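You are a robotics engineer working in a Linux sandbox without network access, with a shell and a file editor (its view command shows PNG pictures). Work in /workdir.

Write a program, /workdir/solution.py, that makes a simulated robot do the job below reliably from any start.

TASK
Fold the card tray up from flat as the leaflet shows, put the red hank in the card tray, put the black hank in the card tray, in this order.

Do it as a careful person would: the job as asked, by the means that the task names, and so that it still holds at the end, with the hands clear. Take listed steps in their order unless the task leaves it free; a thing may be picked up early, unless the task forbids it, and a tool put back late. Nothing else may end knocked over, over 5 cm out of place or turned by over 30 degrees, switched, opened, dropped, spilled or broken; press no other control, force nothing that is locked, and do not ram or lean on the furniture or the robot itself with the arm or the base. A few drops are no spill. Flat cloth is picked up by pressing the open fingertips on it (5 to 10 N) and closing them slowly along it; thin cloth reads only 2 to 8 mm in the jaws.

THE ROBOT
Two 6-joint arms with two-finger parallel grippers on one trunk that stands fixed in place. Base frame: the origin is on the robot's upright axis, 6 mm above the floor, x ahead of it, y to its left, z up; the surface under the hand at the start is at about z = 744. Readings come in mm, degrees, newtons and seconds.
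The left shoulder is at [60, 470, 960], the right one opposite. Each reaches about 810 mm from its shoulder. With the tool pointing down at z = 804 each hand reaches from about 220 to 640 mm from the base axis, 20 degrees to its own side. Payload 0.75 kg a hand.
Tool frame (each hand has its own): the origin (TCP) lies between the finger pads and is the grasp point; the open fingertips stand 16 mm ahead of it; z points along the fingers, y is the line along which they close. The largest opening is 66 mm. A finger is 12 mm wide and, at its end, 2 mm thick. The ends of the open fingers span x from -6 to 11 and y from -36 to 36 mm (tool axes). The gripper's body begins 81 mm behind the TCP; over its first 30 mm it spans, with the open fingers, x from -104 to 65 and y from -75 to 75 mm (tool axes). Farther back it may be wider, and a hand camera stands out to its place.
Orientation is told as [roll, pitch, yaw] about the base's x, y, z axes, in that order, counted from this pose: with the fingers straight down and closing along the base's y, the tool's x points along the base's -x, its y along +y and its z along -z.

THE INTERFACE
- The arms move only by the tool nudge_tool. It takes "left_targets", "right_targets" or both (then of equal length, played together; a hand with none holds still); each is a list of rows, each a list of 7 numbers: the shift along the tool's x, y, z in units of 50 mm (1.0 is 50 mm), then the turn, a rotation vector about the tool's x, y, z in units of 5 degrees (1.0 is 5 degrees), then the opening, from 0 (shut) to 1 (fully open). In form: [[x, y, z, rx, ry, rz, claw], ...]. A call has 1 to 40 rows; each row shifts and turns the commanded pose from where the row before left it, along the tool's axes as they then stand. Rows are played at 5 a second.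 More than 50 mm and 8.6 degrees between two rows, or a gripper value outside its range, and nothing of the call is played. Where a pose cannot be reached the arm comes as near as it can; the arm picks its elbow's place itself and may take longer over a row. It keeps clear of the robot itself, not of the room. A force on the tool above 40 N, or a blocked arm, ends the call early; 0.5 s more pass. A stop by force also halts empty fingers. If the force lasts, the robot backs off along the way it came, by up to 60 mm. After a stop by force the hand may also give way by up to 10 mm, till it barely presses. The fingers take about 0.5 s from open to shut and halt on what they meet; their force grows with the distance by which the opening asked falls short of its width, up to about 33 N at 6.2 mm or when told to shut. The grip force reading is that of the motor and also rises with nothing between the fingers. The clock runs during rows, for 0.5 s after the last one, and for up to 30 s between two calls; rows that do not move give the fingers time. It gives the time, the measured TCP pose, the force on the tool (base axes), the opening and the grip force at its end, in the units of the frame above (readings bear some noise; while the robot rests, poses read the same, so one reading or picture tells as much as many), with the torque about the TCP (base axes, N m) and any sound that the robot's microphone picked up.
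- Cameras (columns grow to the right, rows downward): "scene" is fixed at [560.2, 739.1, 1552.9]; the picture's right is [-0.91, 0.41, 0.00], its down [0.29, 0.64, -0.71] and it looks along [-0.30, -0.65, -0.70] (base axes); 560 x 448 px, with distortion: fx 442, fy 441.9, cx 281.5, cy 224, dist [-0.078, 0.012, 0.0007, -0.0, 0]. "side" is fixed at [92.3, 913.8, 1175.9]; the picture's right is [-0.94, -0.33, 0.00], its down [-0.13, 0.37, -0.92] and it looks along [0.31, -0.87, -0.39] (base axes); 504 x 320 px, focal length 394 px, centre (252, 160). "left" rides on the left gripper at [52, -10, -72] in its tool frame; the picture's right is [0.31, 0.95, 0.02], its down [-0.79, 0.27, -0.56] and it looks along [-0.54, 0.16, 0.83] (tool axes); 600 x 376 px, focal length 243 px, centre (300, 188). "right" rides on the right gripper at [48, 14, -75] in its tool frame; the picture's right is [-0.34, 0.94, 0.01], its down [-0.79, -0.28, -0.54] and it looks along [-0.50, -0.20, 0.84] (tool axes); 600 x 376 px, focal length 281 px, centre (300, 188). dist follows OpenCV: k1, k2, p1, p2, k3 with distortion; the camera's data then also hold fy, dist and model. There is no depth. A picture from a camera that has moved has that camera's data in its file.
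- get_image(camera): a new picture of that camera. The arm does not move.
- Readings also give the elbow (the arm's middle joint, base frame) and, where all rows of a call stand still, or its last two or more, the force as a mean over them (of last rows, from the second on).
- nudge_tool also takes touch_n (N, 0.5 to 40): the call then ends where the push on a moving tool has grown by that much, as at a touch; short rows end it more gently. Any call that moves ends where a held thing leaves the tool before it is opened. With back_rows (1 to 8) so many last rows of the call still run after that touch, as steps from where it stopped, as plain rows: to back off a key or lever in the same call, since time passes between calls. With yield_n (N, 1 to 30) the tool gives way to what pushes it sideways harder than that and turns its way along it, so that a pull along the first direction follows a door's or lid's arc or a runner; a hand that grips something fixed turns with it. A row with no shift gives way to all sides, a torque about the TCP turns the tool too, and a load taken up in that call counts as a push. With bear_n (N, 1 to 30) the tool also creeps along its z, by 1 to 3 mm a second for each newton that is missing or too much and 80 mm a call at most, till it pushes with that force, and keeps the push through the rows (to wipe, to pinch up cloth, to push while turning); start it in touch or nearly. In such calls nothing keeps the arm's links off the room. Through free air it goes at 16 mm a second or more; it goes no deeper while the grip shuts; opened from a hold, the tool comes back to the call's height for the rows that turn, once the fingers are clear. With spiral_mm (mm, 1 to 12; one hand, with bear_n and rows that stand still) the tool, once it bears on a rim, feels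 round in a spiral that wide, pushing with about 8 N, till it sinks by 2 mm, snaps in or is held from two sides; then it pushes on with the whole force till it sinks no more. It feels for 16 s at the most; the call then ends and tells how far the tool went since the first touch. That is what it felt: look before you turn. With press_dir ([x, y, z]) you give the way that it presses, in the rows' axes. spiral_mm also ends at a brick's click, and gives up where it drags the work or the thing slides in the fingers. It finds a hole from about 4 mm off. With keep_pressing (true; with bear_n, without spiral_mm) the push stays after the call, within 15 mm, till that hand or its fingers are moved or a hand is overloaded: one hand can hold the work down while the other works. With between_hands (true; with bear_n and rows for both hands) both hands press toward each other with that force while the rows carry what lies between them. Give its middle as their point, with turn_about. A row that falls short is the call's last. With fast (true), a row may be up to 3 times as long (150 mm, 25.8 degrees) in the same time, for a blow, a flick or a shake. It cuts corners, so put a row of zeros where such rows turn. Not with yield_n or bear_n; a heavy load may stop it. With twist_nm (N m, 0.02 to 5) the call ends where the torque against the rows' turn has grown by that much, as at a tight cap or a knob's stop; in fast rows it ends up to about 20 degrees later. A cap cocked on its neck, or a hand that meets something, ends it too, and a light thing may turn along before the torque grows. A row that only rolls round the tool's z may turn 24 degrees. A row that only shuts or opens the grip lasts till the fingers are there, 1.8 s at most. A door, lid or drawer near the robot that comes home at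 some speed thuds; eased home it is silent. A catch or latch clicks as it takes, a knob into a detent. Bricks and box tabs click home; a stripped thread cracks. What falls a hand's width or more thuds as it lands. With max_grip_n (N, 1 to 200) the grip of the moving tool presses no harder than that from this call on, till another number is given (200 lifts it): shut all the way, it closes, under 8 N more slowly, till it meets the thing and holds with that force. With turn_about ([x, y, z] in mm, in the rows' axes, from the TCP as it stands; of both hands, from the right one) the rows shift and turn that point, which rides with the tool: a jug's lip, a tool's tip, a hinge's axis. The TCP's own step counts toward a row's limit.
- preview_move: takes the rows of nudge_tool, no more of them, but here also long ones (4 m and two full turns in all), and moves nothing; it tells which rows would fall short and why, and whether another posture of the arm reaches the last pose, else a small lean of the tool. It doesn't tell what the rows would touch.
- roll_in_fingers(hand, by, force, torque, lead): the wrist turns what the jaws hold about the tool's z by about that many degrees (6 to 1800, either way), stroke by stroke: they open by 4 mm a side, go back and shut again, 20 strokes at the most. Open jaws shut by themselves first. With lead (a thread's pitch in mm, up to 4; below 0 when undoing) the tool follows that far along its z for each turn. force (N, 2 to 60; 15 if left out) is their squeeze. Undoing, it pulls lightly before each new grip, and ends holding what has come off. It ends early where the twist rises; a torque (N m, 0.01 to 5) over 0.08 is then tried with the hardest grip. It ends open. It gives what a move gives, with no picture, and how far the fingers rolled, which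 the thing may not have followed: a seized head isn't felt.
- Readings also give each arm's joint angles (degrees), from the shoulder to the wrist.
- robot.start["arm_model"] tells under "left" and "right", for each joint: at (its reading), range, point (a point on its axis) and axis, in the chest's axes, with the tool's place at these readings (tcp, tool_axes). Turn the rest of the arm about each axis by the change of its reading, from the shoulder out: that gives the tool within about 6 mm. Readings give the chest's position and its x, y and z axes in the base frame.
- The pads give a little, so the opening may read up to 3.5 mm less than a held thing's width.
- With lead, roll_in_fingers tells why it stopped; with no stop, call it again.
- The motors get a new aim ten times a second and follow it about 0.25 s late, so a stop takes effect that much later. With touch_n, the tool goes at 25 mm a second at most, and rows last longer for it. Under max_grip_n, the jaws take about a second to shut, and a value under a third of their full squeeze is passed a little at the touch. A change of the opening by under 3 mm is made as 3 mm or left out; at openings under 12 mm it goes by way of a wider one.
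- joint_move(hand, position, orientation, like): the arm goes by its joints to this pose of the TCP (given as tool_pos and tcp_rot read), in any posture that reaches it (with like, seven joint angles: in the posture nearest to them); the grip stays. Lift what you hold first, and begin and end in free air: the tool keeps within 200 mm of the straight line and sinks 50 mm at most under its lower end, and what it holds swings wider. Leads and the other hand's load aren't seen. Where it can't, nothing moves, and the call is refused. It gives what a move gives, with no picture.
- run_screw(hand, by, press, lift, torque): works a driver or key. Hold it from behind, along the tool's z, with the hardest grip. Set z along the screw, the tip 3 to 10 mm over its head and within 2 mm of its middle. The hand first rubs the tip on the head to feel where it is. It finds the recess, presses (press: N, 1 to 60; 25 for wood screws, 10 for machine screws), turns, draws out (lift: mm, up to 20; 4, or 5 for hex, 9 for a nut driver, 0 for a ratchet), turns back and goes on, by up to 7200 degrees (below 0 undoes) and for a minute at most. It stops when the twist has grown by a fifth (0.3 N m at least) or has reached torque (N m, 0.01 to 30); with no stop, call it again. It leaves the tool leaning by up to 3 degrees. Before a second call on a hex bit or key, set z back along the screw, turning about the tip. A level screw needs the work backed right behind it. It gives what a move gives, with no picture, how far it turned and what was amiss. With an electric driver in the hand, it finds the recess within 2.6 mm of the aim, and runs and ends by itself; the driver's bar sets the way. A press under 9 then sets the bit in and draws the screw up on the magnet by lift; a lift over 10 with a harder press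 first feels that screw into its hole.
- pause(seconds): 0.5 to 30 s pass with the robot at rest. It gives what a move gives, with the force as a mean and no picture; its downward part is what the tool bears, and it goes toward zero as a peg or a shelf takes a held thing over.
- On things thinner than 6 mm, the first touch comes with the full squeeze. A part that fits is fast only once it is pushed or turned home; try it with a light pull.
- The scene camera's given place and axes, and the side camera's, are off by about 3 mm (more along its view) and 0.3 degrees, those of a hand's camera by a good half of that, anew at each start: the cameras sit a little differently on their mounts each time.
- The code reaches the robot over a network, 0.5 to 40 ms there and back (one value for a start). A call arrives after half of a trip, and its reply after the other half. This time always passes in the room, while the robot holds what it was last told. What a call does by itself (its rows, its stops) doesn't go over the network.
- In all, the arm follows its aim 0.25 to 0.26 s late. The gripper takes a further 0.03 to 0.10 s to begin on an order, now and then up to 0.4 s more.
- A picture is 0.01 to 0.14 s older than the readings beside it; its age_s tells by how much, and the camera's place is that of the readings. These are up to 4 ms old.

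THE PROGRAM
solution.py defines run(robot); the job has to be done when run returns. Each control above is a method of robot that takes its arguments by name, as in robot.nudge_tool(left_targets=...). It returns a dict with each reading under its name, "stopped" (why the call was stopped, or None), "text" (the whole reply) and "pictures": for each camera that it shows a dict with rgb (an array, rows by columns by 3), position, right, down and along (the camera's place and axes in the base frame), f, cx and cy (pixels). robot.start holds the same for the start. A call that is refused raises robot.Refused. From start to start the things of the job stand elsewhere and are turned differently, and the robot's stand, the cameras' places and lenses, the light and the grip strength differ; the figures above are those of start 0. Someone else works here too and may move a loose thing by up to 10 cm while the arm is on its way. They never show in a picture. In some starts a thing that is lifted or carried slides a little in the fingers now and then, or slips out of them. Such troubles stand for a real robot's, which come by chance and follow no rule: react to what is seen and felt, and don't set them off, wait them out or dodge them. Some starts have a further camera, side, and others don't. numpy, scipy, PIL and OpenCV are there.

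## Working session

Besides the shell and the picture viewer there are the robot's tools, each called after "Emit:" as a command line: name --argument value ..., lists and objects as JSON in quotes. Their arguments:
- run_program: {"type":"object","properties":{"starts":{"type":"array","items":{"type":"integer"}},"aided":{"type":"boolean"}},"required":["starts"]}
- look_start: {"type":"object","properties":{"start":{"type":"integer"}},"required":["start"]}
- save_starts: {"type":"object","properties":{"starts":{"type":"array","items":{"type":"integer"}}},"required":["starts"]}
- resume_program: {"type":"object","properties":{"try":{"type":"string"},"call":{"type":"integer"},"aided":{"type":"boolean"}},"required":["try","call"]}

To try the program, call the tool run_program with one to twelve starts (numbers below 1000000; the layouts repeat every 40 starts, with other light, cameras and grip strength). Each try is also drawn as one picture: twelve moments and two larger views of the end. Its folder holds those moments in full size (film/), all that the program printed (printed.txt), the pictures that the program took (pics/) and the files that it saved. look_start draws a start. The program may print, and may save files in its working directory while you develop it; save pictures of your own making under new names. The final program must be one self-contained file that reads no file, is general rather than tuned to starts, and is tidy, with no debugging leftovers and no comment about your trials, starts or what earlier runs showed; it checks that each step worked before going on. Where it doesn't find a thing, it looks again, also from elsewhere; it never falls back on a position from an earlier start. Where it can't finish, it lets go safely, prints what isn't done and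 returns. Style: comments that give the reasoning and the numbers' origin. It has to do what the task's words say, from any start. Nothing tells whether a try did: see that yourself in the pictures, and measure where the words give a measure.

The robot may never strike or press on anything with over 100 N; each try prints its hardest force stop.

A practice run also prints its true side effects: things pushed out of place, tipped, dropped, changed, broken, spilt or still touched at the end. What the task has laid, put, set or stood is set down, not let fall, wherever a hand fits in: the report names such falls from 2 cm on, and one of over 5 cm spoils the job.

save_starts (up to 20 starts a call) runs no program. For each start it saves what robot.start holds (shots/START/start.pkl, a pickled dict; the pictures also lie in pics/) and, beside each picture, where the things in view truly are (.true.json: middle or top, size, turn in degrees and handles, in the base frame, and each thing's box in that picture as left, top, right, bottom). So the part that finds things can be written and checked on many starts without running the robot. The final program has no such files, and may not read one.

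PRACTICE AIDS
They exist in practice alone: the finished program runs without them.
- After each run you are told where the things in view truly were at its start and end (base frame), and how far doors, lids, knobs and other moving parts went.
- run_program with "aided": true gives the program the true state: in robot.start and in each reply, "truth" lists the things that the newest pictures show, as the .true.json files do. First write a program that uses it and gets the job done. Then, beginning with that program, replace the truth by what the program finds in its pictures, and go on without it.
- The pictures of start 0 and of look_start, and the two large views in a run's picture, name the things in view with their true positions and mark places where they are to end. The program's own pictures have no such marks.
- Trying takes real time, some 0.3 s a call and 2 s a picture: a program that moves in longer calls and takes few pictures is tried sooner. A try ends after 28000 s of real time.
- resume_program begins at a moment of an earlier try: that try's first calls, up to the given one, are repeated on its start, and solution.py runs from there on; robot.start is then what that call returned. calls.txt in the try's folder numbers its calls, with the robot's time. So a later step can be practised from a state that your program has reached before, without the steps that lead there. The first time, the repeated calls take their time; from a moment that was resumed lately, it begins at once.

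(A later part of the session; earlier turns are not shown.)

```bash
cd /workdir && grep -E '^ (36[89]|37[0-4]|43[5-9]|44[01]|51[6-9]|52[0-2]|57[1-7]|61[6-9]|62[0-3]) ' runs/056_start29/out.txt | cut -c1-130; grep -E '^look (367|434|515|570)' runs/056_start29/out.txt; for s in 1 13 17 24 33 37 5; do echo == $s; grep -E 'tucki\[86 -?[0-9]+ 42' runs/056_start$s/out.txt | cut -c1-130; done
```

```text
 368 r tucki[48 -50 42 0 34] e[1 0 -2] [11 -234 54] f[1 1 2] g59.9 
 369 r tucki[86 1 42 0] e[3 0 4] [13 -131 92] f[-4 -3 8] g60.3 F84 B83 lf82 lb81 rf87 rb87 Ro74 Rt14 Ri14
 370 r tucki[90 20 42 0] e[-1 -4 -5] [9 -116 82] f[-1 -1 1] g60.1 F83 B82 rf84 rb83 Ro57 Rt2 Ri0
 371 r tucki[90 45 42 0] e[1 -1 0] [11 -97 77] f[-4 -2 2] g60.1 rf86 rb86 Ro70
 372 r tucki[89 65 41 0] e[1 0 1] [11 -87 66] f[-3 -3 4] g60.1 rf87 rb87 Ro76
 373 r tucki[85 80 38 1] e[-3 -0 -2] [7 -85 52] f[0 -1 2] g51.1 rf88 rb88 Ro81
 374 r tucki[85 95 34 1] e[-0 -0 -1] [10 -86 47] f[-4 -4 2] g43.5 Ro83
 435 r tucki[50 -37 42 0 34] e[-1 1 -2] [9 -225 63] f[1 1 2] g60.3 
 436 r tucki[86 12 42 0] e[2 -1 1] [12 -124 89] f[-2 -2 1] g60.3 F85 B84 lf82 rb84 Ro55
 437 r tucki[90 20 42 0] e[-0 -1 0] [10 -113 87] f[-2 -2 2] g60.3 lb81 rf85 Ro60
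 438 r tucki[90 45 42 0] e[2 -1 0] [12 -97 77] f[-2 -2 2] g60.3 F84 B83 rf86 rb86 Ro70
 439 r tucki[89 65 41 0] e[1 -1 1] [11 -88 66] f[-3 -4 6] g60.3 rf87 rb87 Ro74
 440 r tucki[85 80 38 1] e[-1 1 -1] [9 -84 53] f[2 -2 2] g51.0 rf89 rb88 Ro84
 441 r tucki[85 95 34 1] e[-1 0 -1] [9 -85 48] f[-1 -2 -2] g44.0 
 516 r tucki[51 -44 42 0 34] e[-2 0 -1] [8 -228 61] f[2 1 1] g59.6 
 517 r tucki[86 4 42 0] e[2 -3 0] [12 -132 89] f[-2 -2 1] g59.6 F84 B83 lf82 lb81 rf89 rb89 Ro85 Rt5 Ri3
 518 r tucki[90 20 42 0] e[2 -2 -0] [12 -115 86] f[-3 -3 1] g59.5 rf90 rb90 Ro90 Rt9 Ri7
 519 r tucki[90 45 42 0] e[2 -3 1] [12 -98 78] f[-1 -4 2] g59.5 Rt24 Ri13
 520 r tucki[89 65 41 0] e[2 2 0] [12 -85 65] f[-2 -3 2] g59.6 Rt46
 521 r tucki[85 80 38 1] e[-4 4 1] [7 -80 55] f[1 0 4] g51.0 Rt58 Ri12
 522 r tucki[85 95 34 1] e[-4 3 0] [6 -83 49] f[-2 -1 4] g43.8 B84 Rt73
 571 l tucki[47 -51 42 0 34] e[1 -2 1] [11 234 56] f[-0 1 0] g59.6 
 572 l tucki[86 1 42 0] e[2 0 3] [12 131 91] f[-3 2 1] g59.6 lf86 lb86 Lo53
 573 l tucki[90 20 42 0] e[1 1 1] [11 113 87] f[-2 3 1] g59.8 lf87 lb87 Lo62
 574 l tucki[90 45 42 0] e[-0 0 -0] [10 96 77] f[-2 3 1] g59.8 lf88 lb88 Lo71
 575 l tucki[89 65 41 0] e[0 -2 2] [10 85 67] f[-3 4 3] g59.6 Lo78
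 576 l tucki[85 80 38 1] e[-0 2 -3] [10 86 51] f[0 2 2] g51.0 lf89 lb89 Lo79
 577 l tucki[85 95 34 1] e[0 -1 0] [10 85 49] f[-2 5 -0] g43.5 Lo84
 618 l tucki[31 -15 42 0 34] e[-2 -0 -2] [8 223 58] f[1 0 1] g61.5 
 619 l tucki[86 53 42 0] e[5 5 1] [15 100 74] f[-2 5 1] g61.2 lf90 lb90 Lo90 Lt27 Li13
 620 l tucki[89 65 41 0] e[4 -1 1] [14 86 66] f[-1 4 2] g61.3 Lt45
 621 l tucki[85 80 38 1] e[-3 -4 1] [7 81 55] f[1 -0 4] g51.7 Lt58 Li12
 622 l tucki[85 95 34 1] e[-4 -3 2] [6 82 51] f[-2 3 4] g44.2 Lt70
 623 l tucki[85 110 28 1] e[-3 -2 -1] [7 87 45] f[-2 2 4] g35.1 lf89 lb89 Lo88 Lt90 Li11
look 367 [0.93] [336 -72 3] F80 B89 lf82 lb84 rf88 rb88 Lo49 Ro47  TRUE F86 B85 lf83 lb82 rf83 rb82 Lo47 Lt1 Li1 Ro46 Rt1 Ri1 |339,-74 y3
look 434 [0.89] [340 -93 -0] F82 B88 lf82 lb82 rf87 rb86 Lo47 Ro51 Rt-18 Ri25  TRUE F86 B85 lf83 lb82 rf84 rb83 Lo46 Lt1 Li1 Ro50 Rt3 Ri1 |342,-95 y-1
look 515 [0.92] [350 -54 3] F83 B88 lf82 lb82 rf87 rb87 Lo45 Ro51 Rt-16 Ri17  TRUE F86 B85 lf83 lb82 rf84 rb83 Lo45 Lt1 Li1 Ro50 Rt2 Ri1 |353,-55 y3
look 570 [0.97] [349 -54 2] F89 B89 lf82 lb82 rf89 rb89 Lo46 Ro89 Rt89 Ri89  TRUE F88 B88 lf84 lb84 rf90 rb90 Lo45 Lt1 Li1 Ro90 Rt84 Ri96 |353,-57 y3
== 1
 398 r tucki[86 1 42 0] e[3 -4 0] [13 -142 88] f[-3 -2 0] g59.5 F82 B82 rf88 rb88 Ro83 Rt4 Ri3
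 454 l tucki[86 1 42 0] e[3 1 -0] [13 138 88] f[-2 4 1] g59.5 F88 lf89 lb89 Lo85 Lt4 Li3
== 13
 364 r tucki[86 1 42 0] e[1 -1 1] [11 -143 98] f[-2 -2 0] g59.9 F82 B80 rf89 rb88 Ro85 Rt3 Ri3
 424 l tucki[86 1 42 0] e[4 1 -1] [14 144 97] f[-3 2 1] g59.9 lf89 lb89 Lo85 Lt3 Li3
== 17
 389 r tucki[86 1 42 0] e[2 -4 1] [12 -153 95] f[-3 -2 -0] g60.2 F84 B85 lf82 lb83 rf89 rb89 Ro85 Rt3 Ri3
 445 l tucki[86 1 42 0] e[2 1 -2] [13 151 92] f[-2 4 0] g59.5 F88 lf89 lb89 Lo87 Lt3 Li2
== 24
 498 r tucki[86 1 42 0] e[6 -1 3] [16 -139 95] f[-3 -2 -0] g59.5 F83 B83 lf82 rf89 rb89 Ro86 Rt4 Ri3
 557 l tucki[86 1 42 0] e[3 2 -0] [13 139 91] f[-3 3 2] g59.9 F88 B88 lf89 lb89 Lo84 Lt3 Li3 |388,-8 y6
== 33
 353 r tucki[86 1 42 0] e[3 -2 -1] [13 -145 98] f[-3 -3 1] g59.6 F83 B82 lb80 rf89 rb89 Ro85 Rt3 Ri3
 407 l tucki[86 1 42 0] e[3 -0 0] [12 143 99] f[-3 2 0] g59.9 lf89 lb89 Lo85 Lt3 Li3
== 37
 447 r tucki[86 1 42 0] e[1 -3 0] [11 -133 89] f[-3 -3 1] g59.7 F81 B84 lb82 rf88 rb89 Ro84 Rt4 Ri3 |439,-2 y-3
 516 l tucki[86 1 42 0] e[1 3 1] [11 132 90] f[-4 4 1] g59.8 lf89 lb89 Lo83 Lt4 Li3
== 5
 352 r tucki[86 1 42 0] e[3 -4 0] [13 -148 95] f[-3 -2 0] g60.1 F83 B83 lb81 rf88 rb88 Ro84 Rt3 Ri3
 408 l tucki[86 1 42 0] e[3 1 0] [13 145 95] f[-3 3 1] g60.0 lf89 lb89 Lo86 Lt3 Li3
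```

```bash
cd /workdir && awk '/== pack..black/{c++} c>=1' runs/056_start1/out.txt | sed -E 's/^(look [0-9]+ \[[^]]*\] \[[^]]*\]).*\|/\1 |/' | cut -c1-140 | head -60; echo; awk '/== pack..black/{c++} c>=1' runs/056_start13/out.txt | sed -E 's/^(look [0-9]+ \[[^]]*\] \[[^]]*\]).*\|/\1 |/' | cut -c1-170; echo;  awk '/== pack..red/{c++} c>=1' runs/056_start5/out.txt | sed -E 's/^(look [0-9]+ \[[^]]*\] \[[^]]*\]).*\|/\1 |/' | cut -c1-170
```

```text
== pack('black',) call 533 t=807 real=832
spot 538 black ('[390 -393]', 133) ('[392 -393 766]', 134.0, 0)
spot 541 black ('[395 -393]', 137) ('[392 -393 766]', 134.0, 0)
look 545 [0.94] [401 -56 11] |402,-58 y11
room hank_needs (-1, -1) [34]
== pick(-1, 'black') call 546 t=818 real=840
spot 548 black ('[397 -395]', 131) ('[392 -393 766]', 134.0, 0)
 551 r shift [-71 -331 3] f[-0 1 0] g42.0 
look 555 [0.95] [400 -57 11] |402,-58 y11
 559 r shift [-25 2 17] f[2 2 0] g54.2 
spot 565 black ('[378 -55]', 105) ('[378 -57 769]', 103.0, 0)
spot 568 black False ('[378 -57 769]', 103.0, 0)
spot 573 black ('[377 -55]', 105) ('[378 -57 769]', 103.0, 0)
spot 576 black False ('[378 -57 769]', 103.0, 0)
spot 581 black ('[378 -55]', 105) ('[378 -57 769]', 103.0, 0)
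spot 584 black False ('[378 -57 769]', 103.0, 0)
spot 589 black ('[378 -55]', 105) ('[378 -57 769]', 103.0, 0)
spot 592 black False ('[378 -57 769]', 103.0, 0)
spot 597 black ('[378 -55]', 105) ('[378 -57 769]', 103.0, 0)
spot 600 black False ('[378 -57 769]', 103.0, 0)
spot 605 black ('[378 -55]', 104) ('[378 -57 769]', 103.0, 0)
spot 608 black False ('[378 -57 769]', 103.0, 0)
spot 613 black ('[378 -55]', 104) ('[378 -57 769]', 103.0, 0)
spot 616 black False ('[378 -57 769]', 103.0, 0)
spot 621 black ('[377 -54]', 104) ('[378 -57 769]', 103.0, 0)
spot 624 black False ('[378 -57 769]', 103.0, 0)
While trying to put the black hank in: the black hank is nowhere to be seen
== let_go() call 624 t=924 real=904
look 633 [0.94] [400 -57 11] |402,-58 y11
== pack('black',) call 633 t=936 real=910
spot 638 black ('[377 -55]', 105) ('[378 -57 769]', 103.0, 0)
spot 641 black False ('[378 -57 769]', 103.0, 0)
spot 646 black ('[378 -55]', 105) ('[378 -57 769]', 103.0, 0)
spot 649 black False ('[378 -57 769]', 103.0, 0)
spot 654 black ('[378 -55]', 105) ('[378 -57 769]', 103.0, 0)
spot 657 black False ('[378 -57 769]', 103.0, 0)
spot 662 black ('[378 -55]', 105) ('[378 -57 769]', 103.0, 0)
spot 665 black False ('[378 -57 769]', 103.0, 0)
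spot 670 black ('[378 -55]', 105) ('[378 -57 769]', 103.0, 0)
spot 673 black False ('[378 -57 769]', 103.0, 0)
spot 678 black ('[378 -55]', 104) ('[378 -57 769]', 103.0, 0)
spot 681 black False ('[378 -57 769]', 103.0, 0)
spot 686 black ('[378 -55]', 105) ('[378 -57 769]', 103.0, 0)
spot 689 black False ('[378 -57 769]', 103.0, 0)
spot 694 black ('[378 -55]', 104) ('[378 -57 769]', 103.0, 0)
spot 697 black False ('[378 -57 769]', 103.0, 0)
While trying to put the black hank in: the black hank is nowhere to be seen
== let_go() call 697 t=1018 real=956
look 706 [0.94] [400 -57 11] |402,-58 y11
== pack('black',) call 706 t=1031 real=963
spot 711 black ('[377 -55]', 105) ('[378 -57 769]', 103.0, 0)
spot 714 black False ('[378 -57 769]', 103.0, 0)
spot 719 black ('[377 -55]', 105) ('[378 -57 769]', 103.0, 0)
spot 722 black False ('[378 -57 769]', 103.0, 0)
spot 727 black ('[377 -55]', 105) ('[378 -57 769]', 103.0, 0)
spot 730 black False ('[378 -57 769]', 103.0, 0)
spot 735 black ('[377 -55]', 105) ('[378 -57 769]', 103.0, 0)
spot 738 black ('[378 -55]', 102) ('[378 -57 769]', 103.0, 0)
look 742 [0.94] [400 -56 11] |402,-58 y11
END call 743 t=1069 real=985 F89 B89 lf90 lb90 rf90 rb90 Lo90 Lt83 Li96 Ro90 Rt84 Ri96 |402,-58 y11

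== pack('black',) call 508 t=792 real=849
spot 513 black ('[454 -418]', 123) ('[459 -416 756]', 123.0, 0)
spot 516 black ('[453 -418]', 123) ('[459 -416 756]', 123.0, 0)
look 520 [0.99] [386 21 -7] |391,23 y-6
room hank_needs (-1, -1) [14]
== pick(-1, 'black') call 521 t=803 real=858
spot 523 black ('[452 -421]', 120) ('[459 -416 756]', 123.0, 0)
 526 r shift [117 -428 5] f[-2 -1 3] g42.2 
look 530 [0.99] [386 21 -7] |391,23 y-6
 534 r shift [-30 -1 23] f[-1 -1 2] g54.0 
While trying to put the black hank in: a place is out of the right arm's reach
== let_go() call 535 t=828 real=876
 539 r shift [6 -2 108] f[-4 -5 0] g54.1 
look 545 [0.99] [387 22 -7] |391,23 y-6
== pack('black',) call 545 t=841 real=883
spot 550 black ('[361 13]', 87) ('[364 22 759]', 85.0, 0)
spot 553 black ('[358 19]', 84) ('[364 22 759]', 85.0, 0)
look 557 [0.99] [387 20 -7] |391,23 y-6
END call 558 t=852 real=891 F89 B89 lf90 lb90 rf90 rb90 Lo90 Lt84 Li96 Ro90 Rt83 Ri97 |391,23 y-6

== pack('red',) call 449 t=721 real=760
spot 454 red ('[469 380]', 41) ('[472 378 767]', 43.0, 0)
spot 457 red ('[468 379]', 42) ('[472 378 767]', 43.0, 0)
look 461 [0.99] [374 11 -2] |379,11 y-1
room hank_needs (1, 1) [47]
== pick(1, 'red') call 462 t=733 real=769
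spot 464 red ('[467 382]', 42) ('[472 378 767]', 43.0, 0)
 467 l shift [81 373 3] f[-1 0 1] g47.0 
look 471 [0.98] [374 11 -2] |379,11 y-1
 475 l shift [29 1 16] f[-1 3 1] g59.0 
spot 481 red ('[404 9]', 90) ('[406 13 770]', 90.0, 0)
spot 484 red ('[405 9]', 90) ('[406 13 770]', 90.0, 0)
look 488 [0.99] [373 11 -2] |379,11 y-1
== pack('black',) call 488 t=765 real=792
spot 493 black ('[570 -271]', 46) ('[569 -275 767]', 47.0, 0)
spot 496 black ('[568 -273]', 47) ('[569 -275 767]', 47.0, 0)
look 500 [0.93] [374 11 -2] |379,11 y-1
room hank_needs (-1, -1) [22]
== pick(-1, 'black') call 501 t=778 real=801
spot 503 black ('[564 -275]', 44) ('[569 -275 767]', 47.0, 0)
 506 r shift [197 -280 3] f[-2 -1 1] g47.1 
look 511 [0.91] [373 11 -2] |379,11 y-1
 515 r shift [-30 1 29] f[1 1 0] g59.1 
spot 521 black ('[342 12]', 91) ('[350 9 770]', 90.0, 0)
spot 524 black ('[345 4]', 89) ('[350 9 770]', 90.0, 0)
look 528 [0.99] [373 10 -2] |379,11 y-1
END call 529 t=826 real=833 F89 B89 lf90 lb90 rf90 rb90 Lo90 Lt84 Li96 Ro90 Rt84 Ri96 |379,11 y-1
```

```bash
cd /workdir && sed -n '511,516p' runs/056_start5/calls.txt | cut -c1-250; python dev/show2.py 056_start1:568b 056_start13:553b 056_start29:736b
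```

```text
511 803.0 s get_image
512 804.6 s nudge_tool
513 805.8 s nudge_tool
514 807.3 s nudge_tool
515 809.1 s nudge_tool
516 810.9 s nudge_tool
```

View /workdir/tmp/s.png

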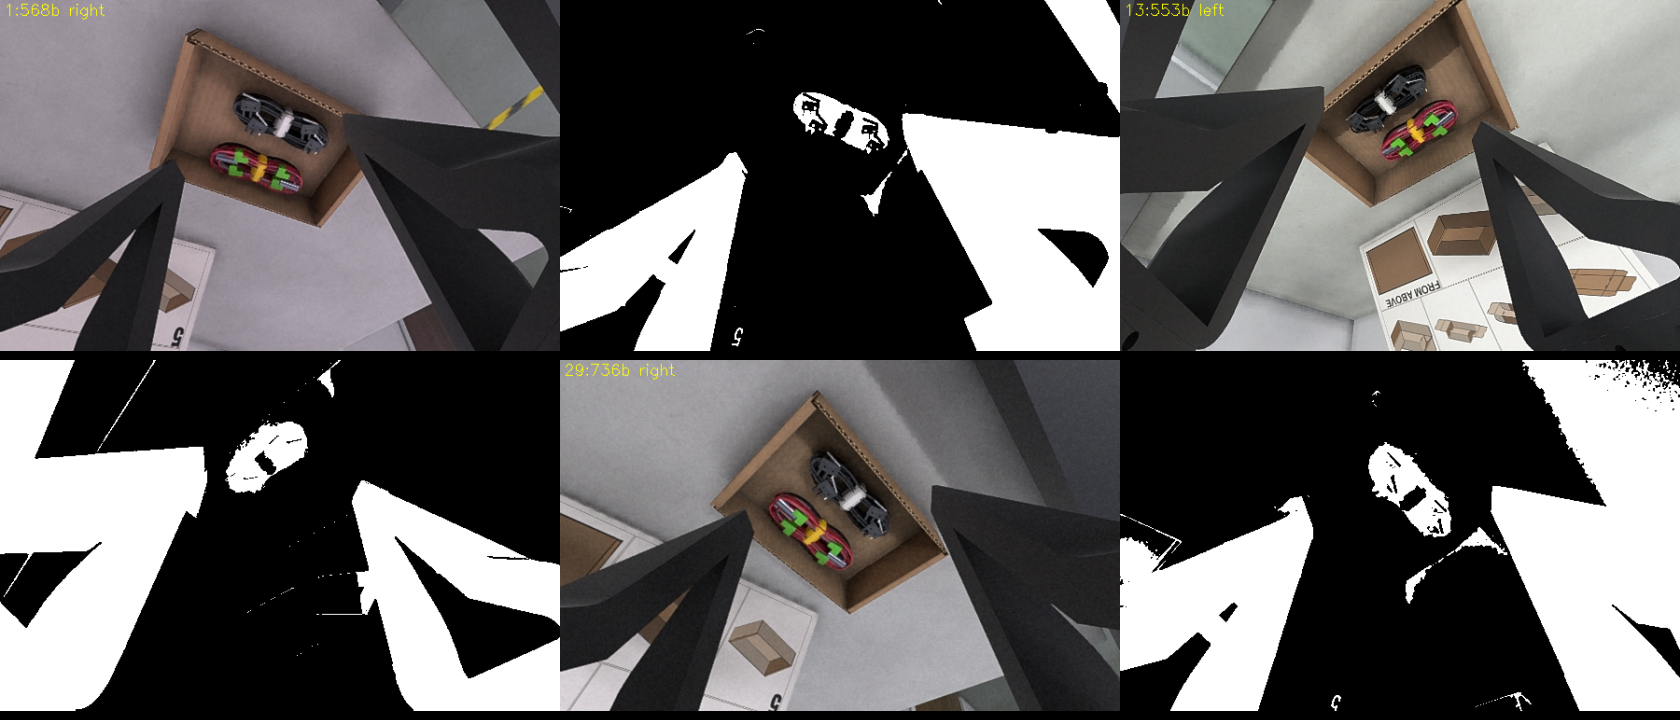

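```bash
cd /workdir && ls && wc -l src/*.py
```

```text
bak056
dev
ed.py
mk.py
mk.sh
o.sh
pics
runs
s.sh
shots
solution.py
src
src_proto
start0
tmp
view.py
  117 src/a_base.py
   77 src/b_model.py
  263 src/c_vision.py
  206 src/d_motion.py
  144 src/e_look.py
  136 src/f_poses.py
  105 src/g_plan.py
  290 src/h_fold.py
  133 src/i_pack.py
 1471 total
```

```bash
cd /workdir && cat src/a_base.py src/b_model.py src/d_motion.py
```

```text
import re
from collections import Counter
from contextlib import suppress

import cv2
import numpy as np
from scipy.ndimage import map_coordinates
from scipy.spatial.transform import Rotation


class Failed(Exception):
    """A step could not be done."""


# ---------------------------------------------------------------- geometry (mm, degrees)

def vec(*a):
    return np.array(a, float)


def unit(v):
    return v / np.maximum(np.linalg.norm(v, axis=-1, keepdims=True), 1e-9)


def sin(a):
    return np.sin(np.radians(a))


def cos(a):
    return np.cos(np.radians(a))


def rot_x(a):
    c, s = cos(a), sin(a)
    return np.array([[1, 0, 0], [0, c, -s], [0, s, c]])


def rot_y(a):
    c, s = cos(a), sin(a)
    return np.array([[c, 0, s], [0, 1, 0], [-s, 0, c]])


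def rot_z(a):
    c, s = cos(a), sin(a)
    return np.array([[c, -s, 0], [s, c, 0], [0, 0, 1]])


def rot(turn):
    return cv2.Rodrigues(np.radians(turn))[0]


def turn_of(R):
    return Rotation.from_matrix(R).as_rotvec(degrees=True)


UP = vec(0, 0, 1)
DOWNWARD = np.diag([-1.0, 1, -1])  # the tool's axes at roll = pitch = yaw = 0


# ---------------------------------------------------------------- the arms

SIDE = {'left': 1, 'right': -1}
HAND_AT = {1: 'left', -1: 'right'}
# Link lengths as robot.start["arm_model"] gives them; the upper arm is cranked.
UPPER_ARM, FOREARM, HAND = vec(59.55, 0, 300), 300.0, 199.74
FLANGE = np.array([[0, 0, 1.0], [0, 1, 0], [-1, 0, 0]])
JOINT_MIN, JOINT_MAX = vec(-175, -104, 2, -175, -105, -175), vec(175, 70, 178, 175, 126, 175)
# Corners around the finger on the tool's +y side when shut (tool axes), from its camera's pictures.
FINGER = np.array([(x, y, z) for xs, thick, z in (((-3, 10), 4, 17), ((-28, 32), 31, -54), ((-28, 22), 31, -75))
                   for x in xs for y in (0, thick)])
PLATFORM_FRONT, PLATFORM_TOP = 175, 833  # the plate that carries the arms


def shoulder(hand):
    return vec(60, 470 * SIDE[hand], 960)


def forward(hand, q):
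    """The tool's place and axes at joint angles q. The left arm's rolls count mirrored."""
    m = -SIDE[hand]
    upper = rot_z(m * q[0]) @ rot_y(q[1])
    fore = upper @ rot_y(q[2] - 90)
    last = fore @ rot_x(m * q[3]) @ rot_y(q[4]) @ rot_x(m * q[5])
    return shoulder(hand) + upper @ UPPER_ARM + fore[:, 0] * FOREARM + last[:, 0] * HAND, last @ FLANGE


def inverse(hand, p, R):
    """The joint angles, elbow up, for a tool pose or a stack of them, and how many mm of reach are to spare."""
    m = -SIDE[hand]
    d = p - R[..., 2] * HAND - shoulder(hand)
    span, upper = np.linalg.norm(d, axis=-1), np.linalg.norm(UPPER_ARM)
    yaw, rise = np.degrees([np.arctan2(d[..., 1], d[..., 0]), np.arcsin(d[..., 2] / span)])
    at_shoulder, at_wrist = (np.degrees(np.arccos(np.clip((a * a + span ** 2 - b * b) / (2 * a * span), -1, 1)))
                             for a, b in ((upper, FOREARM), (FOREARM, upper)))
    lift = 90 - rise - at_shoulder - np.degrees(np.arctan2(UPPER_ARM[0], UPPER_ARM[2]))
    pitch = at_wrist - rise
    M = Rotation.from_euler('ZY', np.stack([yaw, pitch], -1), degrees=True).inv().as_matrix() @ R @ FLANGE.T
    roll, bend, spin = np.degrees([np.arctan2(M[..., 1, 0], -M[..., 2, 0]), np.arccos(np.clip(M[..., 0, 0], -1, 1)),
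                                   np.arctan2(M[..., 0, 1], M[..., 0, 2])])
    return np.stack([m * yaw, lift, pitch - lift + 90, m * roll, bend, m * spin], -1), upper + FOREARM - span


def to_spare(hand, p, R):
    """How far a pose is from the arm's limits, in mm; a degree of a joint's range counts as 2 mm."""
    q, reach = inverse(hand, p, R)
    return np.minimum(reach, 2 * np.minimum(q - JOINT_MIN, JOINT_MAX - q).min(-1))


def read_pose(reply, hand):
    R = Rotation.from_euler('xyz', reply[hand + '_tcp_rot'], degrees=True).as_matrix()
    return np.array(reply[hand + '_tool_pos'], float), R @ DOWNWARD


def read_joints(reply, hand):
    return np.delete(np.array(reply[hand + '_joint angles'], float), 2)  # the third is always 0


# ---------------------------------------------------------------- the model of tray, cameras and arms
# All that is estimated lies in one vector x. Tray axes: X across the tray, away from the robot, Y along
# it to the left, Z up, from the table under the middle of its floor. `side` is -1 for the long wall
# next to the robot and 1 for the far one; `end` is 1 for the left end and -1 for the right one.

SIGNS = (-1, 1)
PLACE, TABLE, SIZE = [0, 1, 2], [3], [4, 5, 6]  # x, y, yaw; table height; length, width, wall height
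WALL = {-1: 7, 1: 8}  # crease angles, 0 when flat
EAR = {(-1, -1): 9, (-1, 1): 10, (1, -1): 11, (1, 1): 12}
OUTER, TOP, INNER = {-1: 13, 1: 16}, {-1: 14, 1: 17}, {-1: 15, 1: 18}
CREASES = list(range(7, 19))
FLOOR = 6  # panels go by the index of their crease; the floor has none
MOUNT = {name: list(range(19 + 6 * i, 25 + 6 * i)) for i, name in enumerate(('scene', 'side', 'left', 'right'))}
ZERO = {'left': list(range(43, 49)), 'right': list(range(49, 55))}  # true joint angles less their readings
UNKNOWNS = 55

CARD = 3.0  # thickness
PLY = 3.4  # outer wall, ear and inner wall come to lie this far apart


def blank(x):
    """Each panel of the flat blank as (index, parent, point on its crease, the crease's axis, outline).

    The cut's proportions are measured on rectified close views of the blank. Outlines run anticlockwise.
    """
    length, width, height = x[SIZE]
    l, w = length / 2, width / 2
    root, tip = l - PLY, l - PLY + 0.47 * width
    top, hem = l + height, l + 2 * height + PLY

    def strip(y0, y1, w0, w1):
        return [(-w0, y0), (w0, y0), (w1, y1), (-w1, y1)]

    def mirrored(outline, side, end):
        return (np.array(outline) * (side, end))[::side * end]

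    panels = [(FLOOR, None, None, None, np.array(strip(-l, l, w, w)))]
    for side in SIGNS:
        outline = [(w, -root), (w + height, -root), (w + height, root), (w, root)]
        panels.append((WALL[side], FLOOR, (side * w, 0), (0, -side), mirrored(outline, side, 1)))
        for end in SIGNS:
            outline = [(w + 2.5, root), (w + height - 2, root), (w + height - 4, tip - 26),
                       (w + height - 17, tip), (w + 7.5, tip), (w + 3.5, tip - 4)]
            panels.append((EAR[side, end], WALL[side], (0, end * root), (end, 0), mirrored(outline, side, end)))
    for end in SIGNS:
        for index, parent, outline in ((OUTER[end], FLOOR, strip(l, top, w + 1.5, w + 1.5)),
                                       (TOP[end], OUTER[end], strip(top, top + 2 * PLY, w - 2.5, w - 2.5)),
                                       (INNER[end], TOP[end], strip(top + 2 * PLY, hem, w - 2.5, w - 3.5))):
            panels.append((index, parent, (0, end * outline[0][1]), (end, 0), mirrored(outline, 1, end)))
        for side in SIGNS:
            tab = np.array(strip(hem, hem + CARD, 0.093 * width, 0.085 * width)) + (0.275 * width, 0)
            panels.append((('tab', side, end), INNER[end], None, None, mirrored(tab, side, end)))
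    return panels


def folded(x):
    """The panels in the base frame: index -> (corners of the mid-plane, normal of the side that began on top)."""
    frames = {FLOOR: (rot_z(x[2]), vec(x[0], x[1], x[3] + CARD / 2))}
    out = {}
    for index, parent, point, axis, outline in blank(x):
        R, t = frames[parent or FLOOR]
        if axis:
            fold = rot_x(axis[0] * x[index]) if axis[0] else rot_y(axis[1] * x[index])
            point = vec(*point, 0)
            R, t = frames[index] = R @ fold, t + R @ (point - fold @ point)
        out[index] = outline @ R[:, :2].T + t, R[:, 2]
    return out


def to_base(x, *p):
    return rot_z(x[2]) @ np.ravel(p) + x[[0, 1, 3]]


def to_tray(x, p):
    return (p - x[[0, 1, 3]]) @ rot_z(x[2])


# ---------------------------------------------------------------- moving the hands

FULL_GAP = 66.0
# In free air a joint stops this far short of its command (friction), and lies this far off it (weight).
SLACK, SAG = vec(0.1, 0.75, 0.5, 0.08, 0.3, 0.27), vec(0, 0.35, -0.1, 0, 0.1, 0)
STIFFNESS = vec(68, 265, 227, 50, 70, 10) * 1000  # N mm a radian, from how far pushes deflect the joints
MOST_LEAD = vec(4, 1, 1, 2, 2, 2)  # about 8 N at the fingers
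MOST_TWIST = 7400  # N mm at the waist; from about 8300 on the robot takes the arm for blocked


def jacobian(hand, q):
    return np.array([forward(hand, q + d)[0] - forward(hand, q - d)[0] for d in np.eye(6)]).T / np.radians(2)


def fingertip(finger=0, gap=0.0):
    """The end of the finger on the tool's +y (1) or -y (-1) side, or the point between them, in tool axes."""
    return vec(3.3, finger * gap / 2, 16)


def leaning(spin, x=0.0, y=0.0):
    """Tool axes: straight down, turned by spin, then tipped so that the fingers point toward +x and +y."""
    return rot_x(y) @ rot_y(-x) @ rot_z(spin) @ DOWNWARD


def placed(tip, R, gap, finger=0):
    """The hand's pose (TCP, axes, opening) that puts a fingertip at a place."""
    return tip - R @ fingertip(finger, gap), R, gap


def shifted(pose, by):
    return pose[0] + by, pose[1], pose[2]


def joints_for(hand, pose):
    q, reach = inverse(hand, *pose[:2])
    if reach < 1:
        raise Failed(f'a place is out of the {hand} arm\'s reach')
    return q


def lifted(pose, level):
    """The pose raised, if need be, till both fingertips are above a level."""
    p, R, gap = pose
    return shifted(pose, max(0, level - min((p + R @ fingertip(finger, gap))[2] for finger in SIGNS)) * UP)


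def reachable(hand, pose):
    """The pose drawn toward the shoulder, if need be, till it is well within reach."""
    while inverse(hand, *pose[:2])[1] < 15:
        pose = shifted(pose, 5 * unit((shoulder(hand) - pose[0] + HAND * pose[1][:, 2]) * (1, 1, 0.1)))
    return pose


class Hands:
    """Moves the hands to true poses, making up for the joints' zero errors and friction."""

    def __init__(self, robot):
        self.robot, self.reply = robot, robot.start
        self.x = np.zeros(UNKNOWNS)
        self.command = {h: read_pose(self.reply, h) for h in SIDE}
        self.gap = {h: float(np.clip(self.reply[h + '_finger_gap'], 0, FULL_GAP)) for h in SIDE}
        self.heading = {h: np.zeros(6) for h in SIDE}  # the way that each joint last turned
        self.lead = {h: np.zeros(6) for h in SIDE}  # how far a load held each joint back in the last move
        self.clicks = 0

    def pose(self, hand):
        (p, R), q = read_pose(self.reply, hand), read_joints(self.reply, hand)
        (p0, R0), (p1, R1) = forward(hand, q), forward(hand, q + self.x[ZERO[hand]])
        return p + p1 - p0, R1 @ R0.T @ R, self.gap[hand]

    def tip(self, hand, finger=0):
        p, R, gap = self.pose(hand)
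        return p + R @ fingertip(finger, gap)

    def force(self, hand):
        return np.array(self.reply[hand + '_wrist_force'], float)

    def opening(self, hand):
        return self.reply[hand + '_finger_gap']

    def carries(self, hand):
        return self.gap[hand] == 0 and self.opening(hand) > 25

    def call(self, control, **arguments):
        self.reply = control(**arguments)
        self.clicks += sum(sounds.count('click') for sounds in re.findall('heard:.*', self.reply['text']))

    def wait(self, seconds):
        self.call(self.robot.pause, seconds=seconds)

    def rest(self, hand):
        """The command under which the hand would stay where it is, pressing on nothing."""
        q = read_joints(self.reply, hand)
        p, R = forward(hand, q + SLACK * self.heading[hand] - SAG)
        # Stops and pressing calls shift the robot's command unseen, but seldom turn it.
        if np.linalg.norm(turn_of(R.T @ self.command[hand][1])) < 2.5:
            R = self.command[hand][1]
        return read_pose(self.reply, hand)[0] + p - forward(hand, q)[0], R

    def send(self, commands, **options):
        """Play lists of commanded poses, one row each. Gives the rows played and why they ended early, or None."""
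        count = len(next(iter(commands.values())))
        for start in range(0, count, 40):
            rows = {}
            for hand, poses in commands.items():
                chain = [self.command[hand]] + poses[start:start + 40]
                rows[hand + '_targets'] = [
                    [float(v) for v in (*(b[0] - a[0]) @ a[1] / 50, *turn_of(a[1].T @ b[1]) / 5,
                                        np.clip(b[2] / FULL_GAP, 0, 1))] for a, b in zip(chain, chain[1:])]
            self.call(self.robot.nudge_tool, **rows, **options)
            stopped = self.reply['stopped']
            row = re.search(r'row (\d+)', stopped or '')
            played = min(count, start + (int(row.group(1)) if row else 40))
            for hand, poses in commands.items():
                self.command[hand] = read_pose(self.reply, hand) if stopped else poses[played - 1][:2]
                self.gap[hand] = poses[played - 1][2]
            if stopped and re.search('passed its limit|blocked', stopped):
                raise Failed(stopped)
            if any(float(mm) > 8 for mm in re.findall(r'short by ([\d.]+) mm', self.reply['text'])):
                raise Failed('an arm fell short')
            if stopped:
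                break
        return played, stopped

    def move(self, paths, step=20.0, firm=False, carrying=False, **options):
        """Move hands through their lists of poses, by `step` mm a row at most.

        A firm move expects the load that held the last move back, and leads it by as much.
        """
        chains = {hand: [self.pose(hand)] for hand in paths}
        for goals in zip(*paths.values()):
            legs = [(chain, chain[-1], goal, turn_of(chain[-1][1].T @ goal[1]))
                    for chain, goal in zip(chains.values(), goals)]
            rows = 1 + int(max(max(np.linalg.norm(b[0] - a[0]) / step, np.linalg.norm(turn) / 5)
                               for _, a, b, turn in legs))
            for chain, a, b, turn in legs:
                chain += [(a[0] + t * (b[0] - a[0]), a[1] @ rot(t * turn), a[2] + t * (b[2] - a[2]))
                          for t in np.arange(1, rows + 1) / rows]
        commands, headings, aims = {}, {}, {}
        for hand, chain in chains.items():
            joints = [inverse(hand, *chain[0][:2])[0]] + [joints_for(hand, pose) for pose in chain[1:]]
            if not firm:
                self.command[hand], self.lead[hand] = self.rest(hand), np.zeros(6)
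            commands[hand], headings[hand] = [], [self.heading[hand]]
            for before, q, (_, _, gap) in zip(joints, joints[1:], chain[1:]):
                headings[hand].append(np.clip(headings[hand][-1] + (q - before) / 0.1, -1, 1))
                aims[hand] = q - self.x[ZERO[hand]] + self.lead[hand]
                commands[hand].append((*forward(hand, aims[hand] + SLACK * headings[hand][-1] - SAG), gap))
        played, stopped = self.send(commands, **options)
        for hand in paths:
            self.heading[hand] = headings[hand][played]
            self.lead[hand] = np.clip(aims[hand] - read_joints(self.reply, hand), -MOST_LEAD, MOST_LEAD) * (not stopped)
        if stopped and 'held thing' in stopped:
            if carrying:
                raise Failed('it slipped out of the fingers')
            # The robot also stops when card that merely lay between the fingers leaves them.
            self.move({hand: chain[played + 1:] or chain[-1:] for hand, chain in chains.items()}, step, **options)

    def give(self, hand):
        """The matrix of how far (mm) the command must lead the hand to push with 1 N: the joints are springs."""
        J = jacobian(hand, read_joints(self.reply, hand))
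        return J / STIFFNESS @ J.T

    def shift(self, hand, by, rows, **options):
        """Shift the command, keeping whatever push it has built up."""
        p, R = self.command[hand]
        self.send({hand: [(p + by * (k + 1) / rows, R, self.gap[hand]) for k in range(rows)]}, **options)

    def open(self, hand, gap):
        """Only the fingers move, with their full force."""
        self.gap[hand] = min(gap, FULL_GAP)
        self.shift(hand, 0 * UP, 3, max_grip_n=200)

    def bear(self, hand, force, way, by, rows, **options):
        """Shift while the robot keeps up a force, its command creeping along `way`."""
        self.shift(hand, by, rows, bear_n=float(np.clip(force @ unit(way), 1, 30)),
                   press_dir=[float(v) for v in unit(way) @ self.command[hand][1]], **options)

    def across(self, hand):
        """The way that the waist moves the hand. The arm is softest, and its force reading truest, that way."""
        return unit(np.cross(UP, self.tip(hand) - shoulder(hand)))

    def sideways(self, hand, force):
        """The shift that brings the waist's share of the push to that of `force`."""
        way = self.across(hand)
        return self.give(hand) @ way * ((force + self.force(hand)) @ way)

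    def ease(self, hand):
        """Take the push out of a hand's command."""
        for least in (7, 11, 11):  # friction alone reads as up to 8 N
            if np.linalg.norm(self.force(hand)) > least:
                self.shift(hand, self.give(hand) @ self.force(hand) * 0.8, 5)

    def travel(self, goals, level, **options):
        """Straight up to a level, then to above the goals, with each joint turning evenly."""
        paths = {}
        for hand, goal in goals.items():
            if np.linalg.norm(self.force(hand)) > 9:
                self.ease(hand)
            start = lifted(self.pose(hand), level)
            q0, q1 = joints_for(hand, start), joints_for(hand, lifted(goal, level))
            paths[hand] = [start] + [lifted((*forward(hand, q0 + t * (q1 - q0)), goal[2]), level)
                                     for t in np.linspace(0.2, 1, 5)]
        self.move(paths, 30, **options)
```

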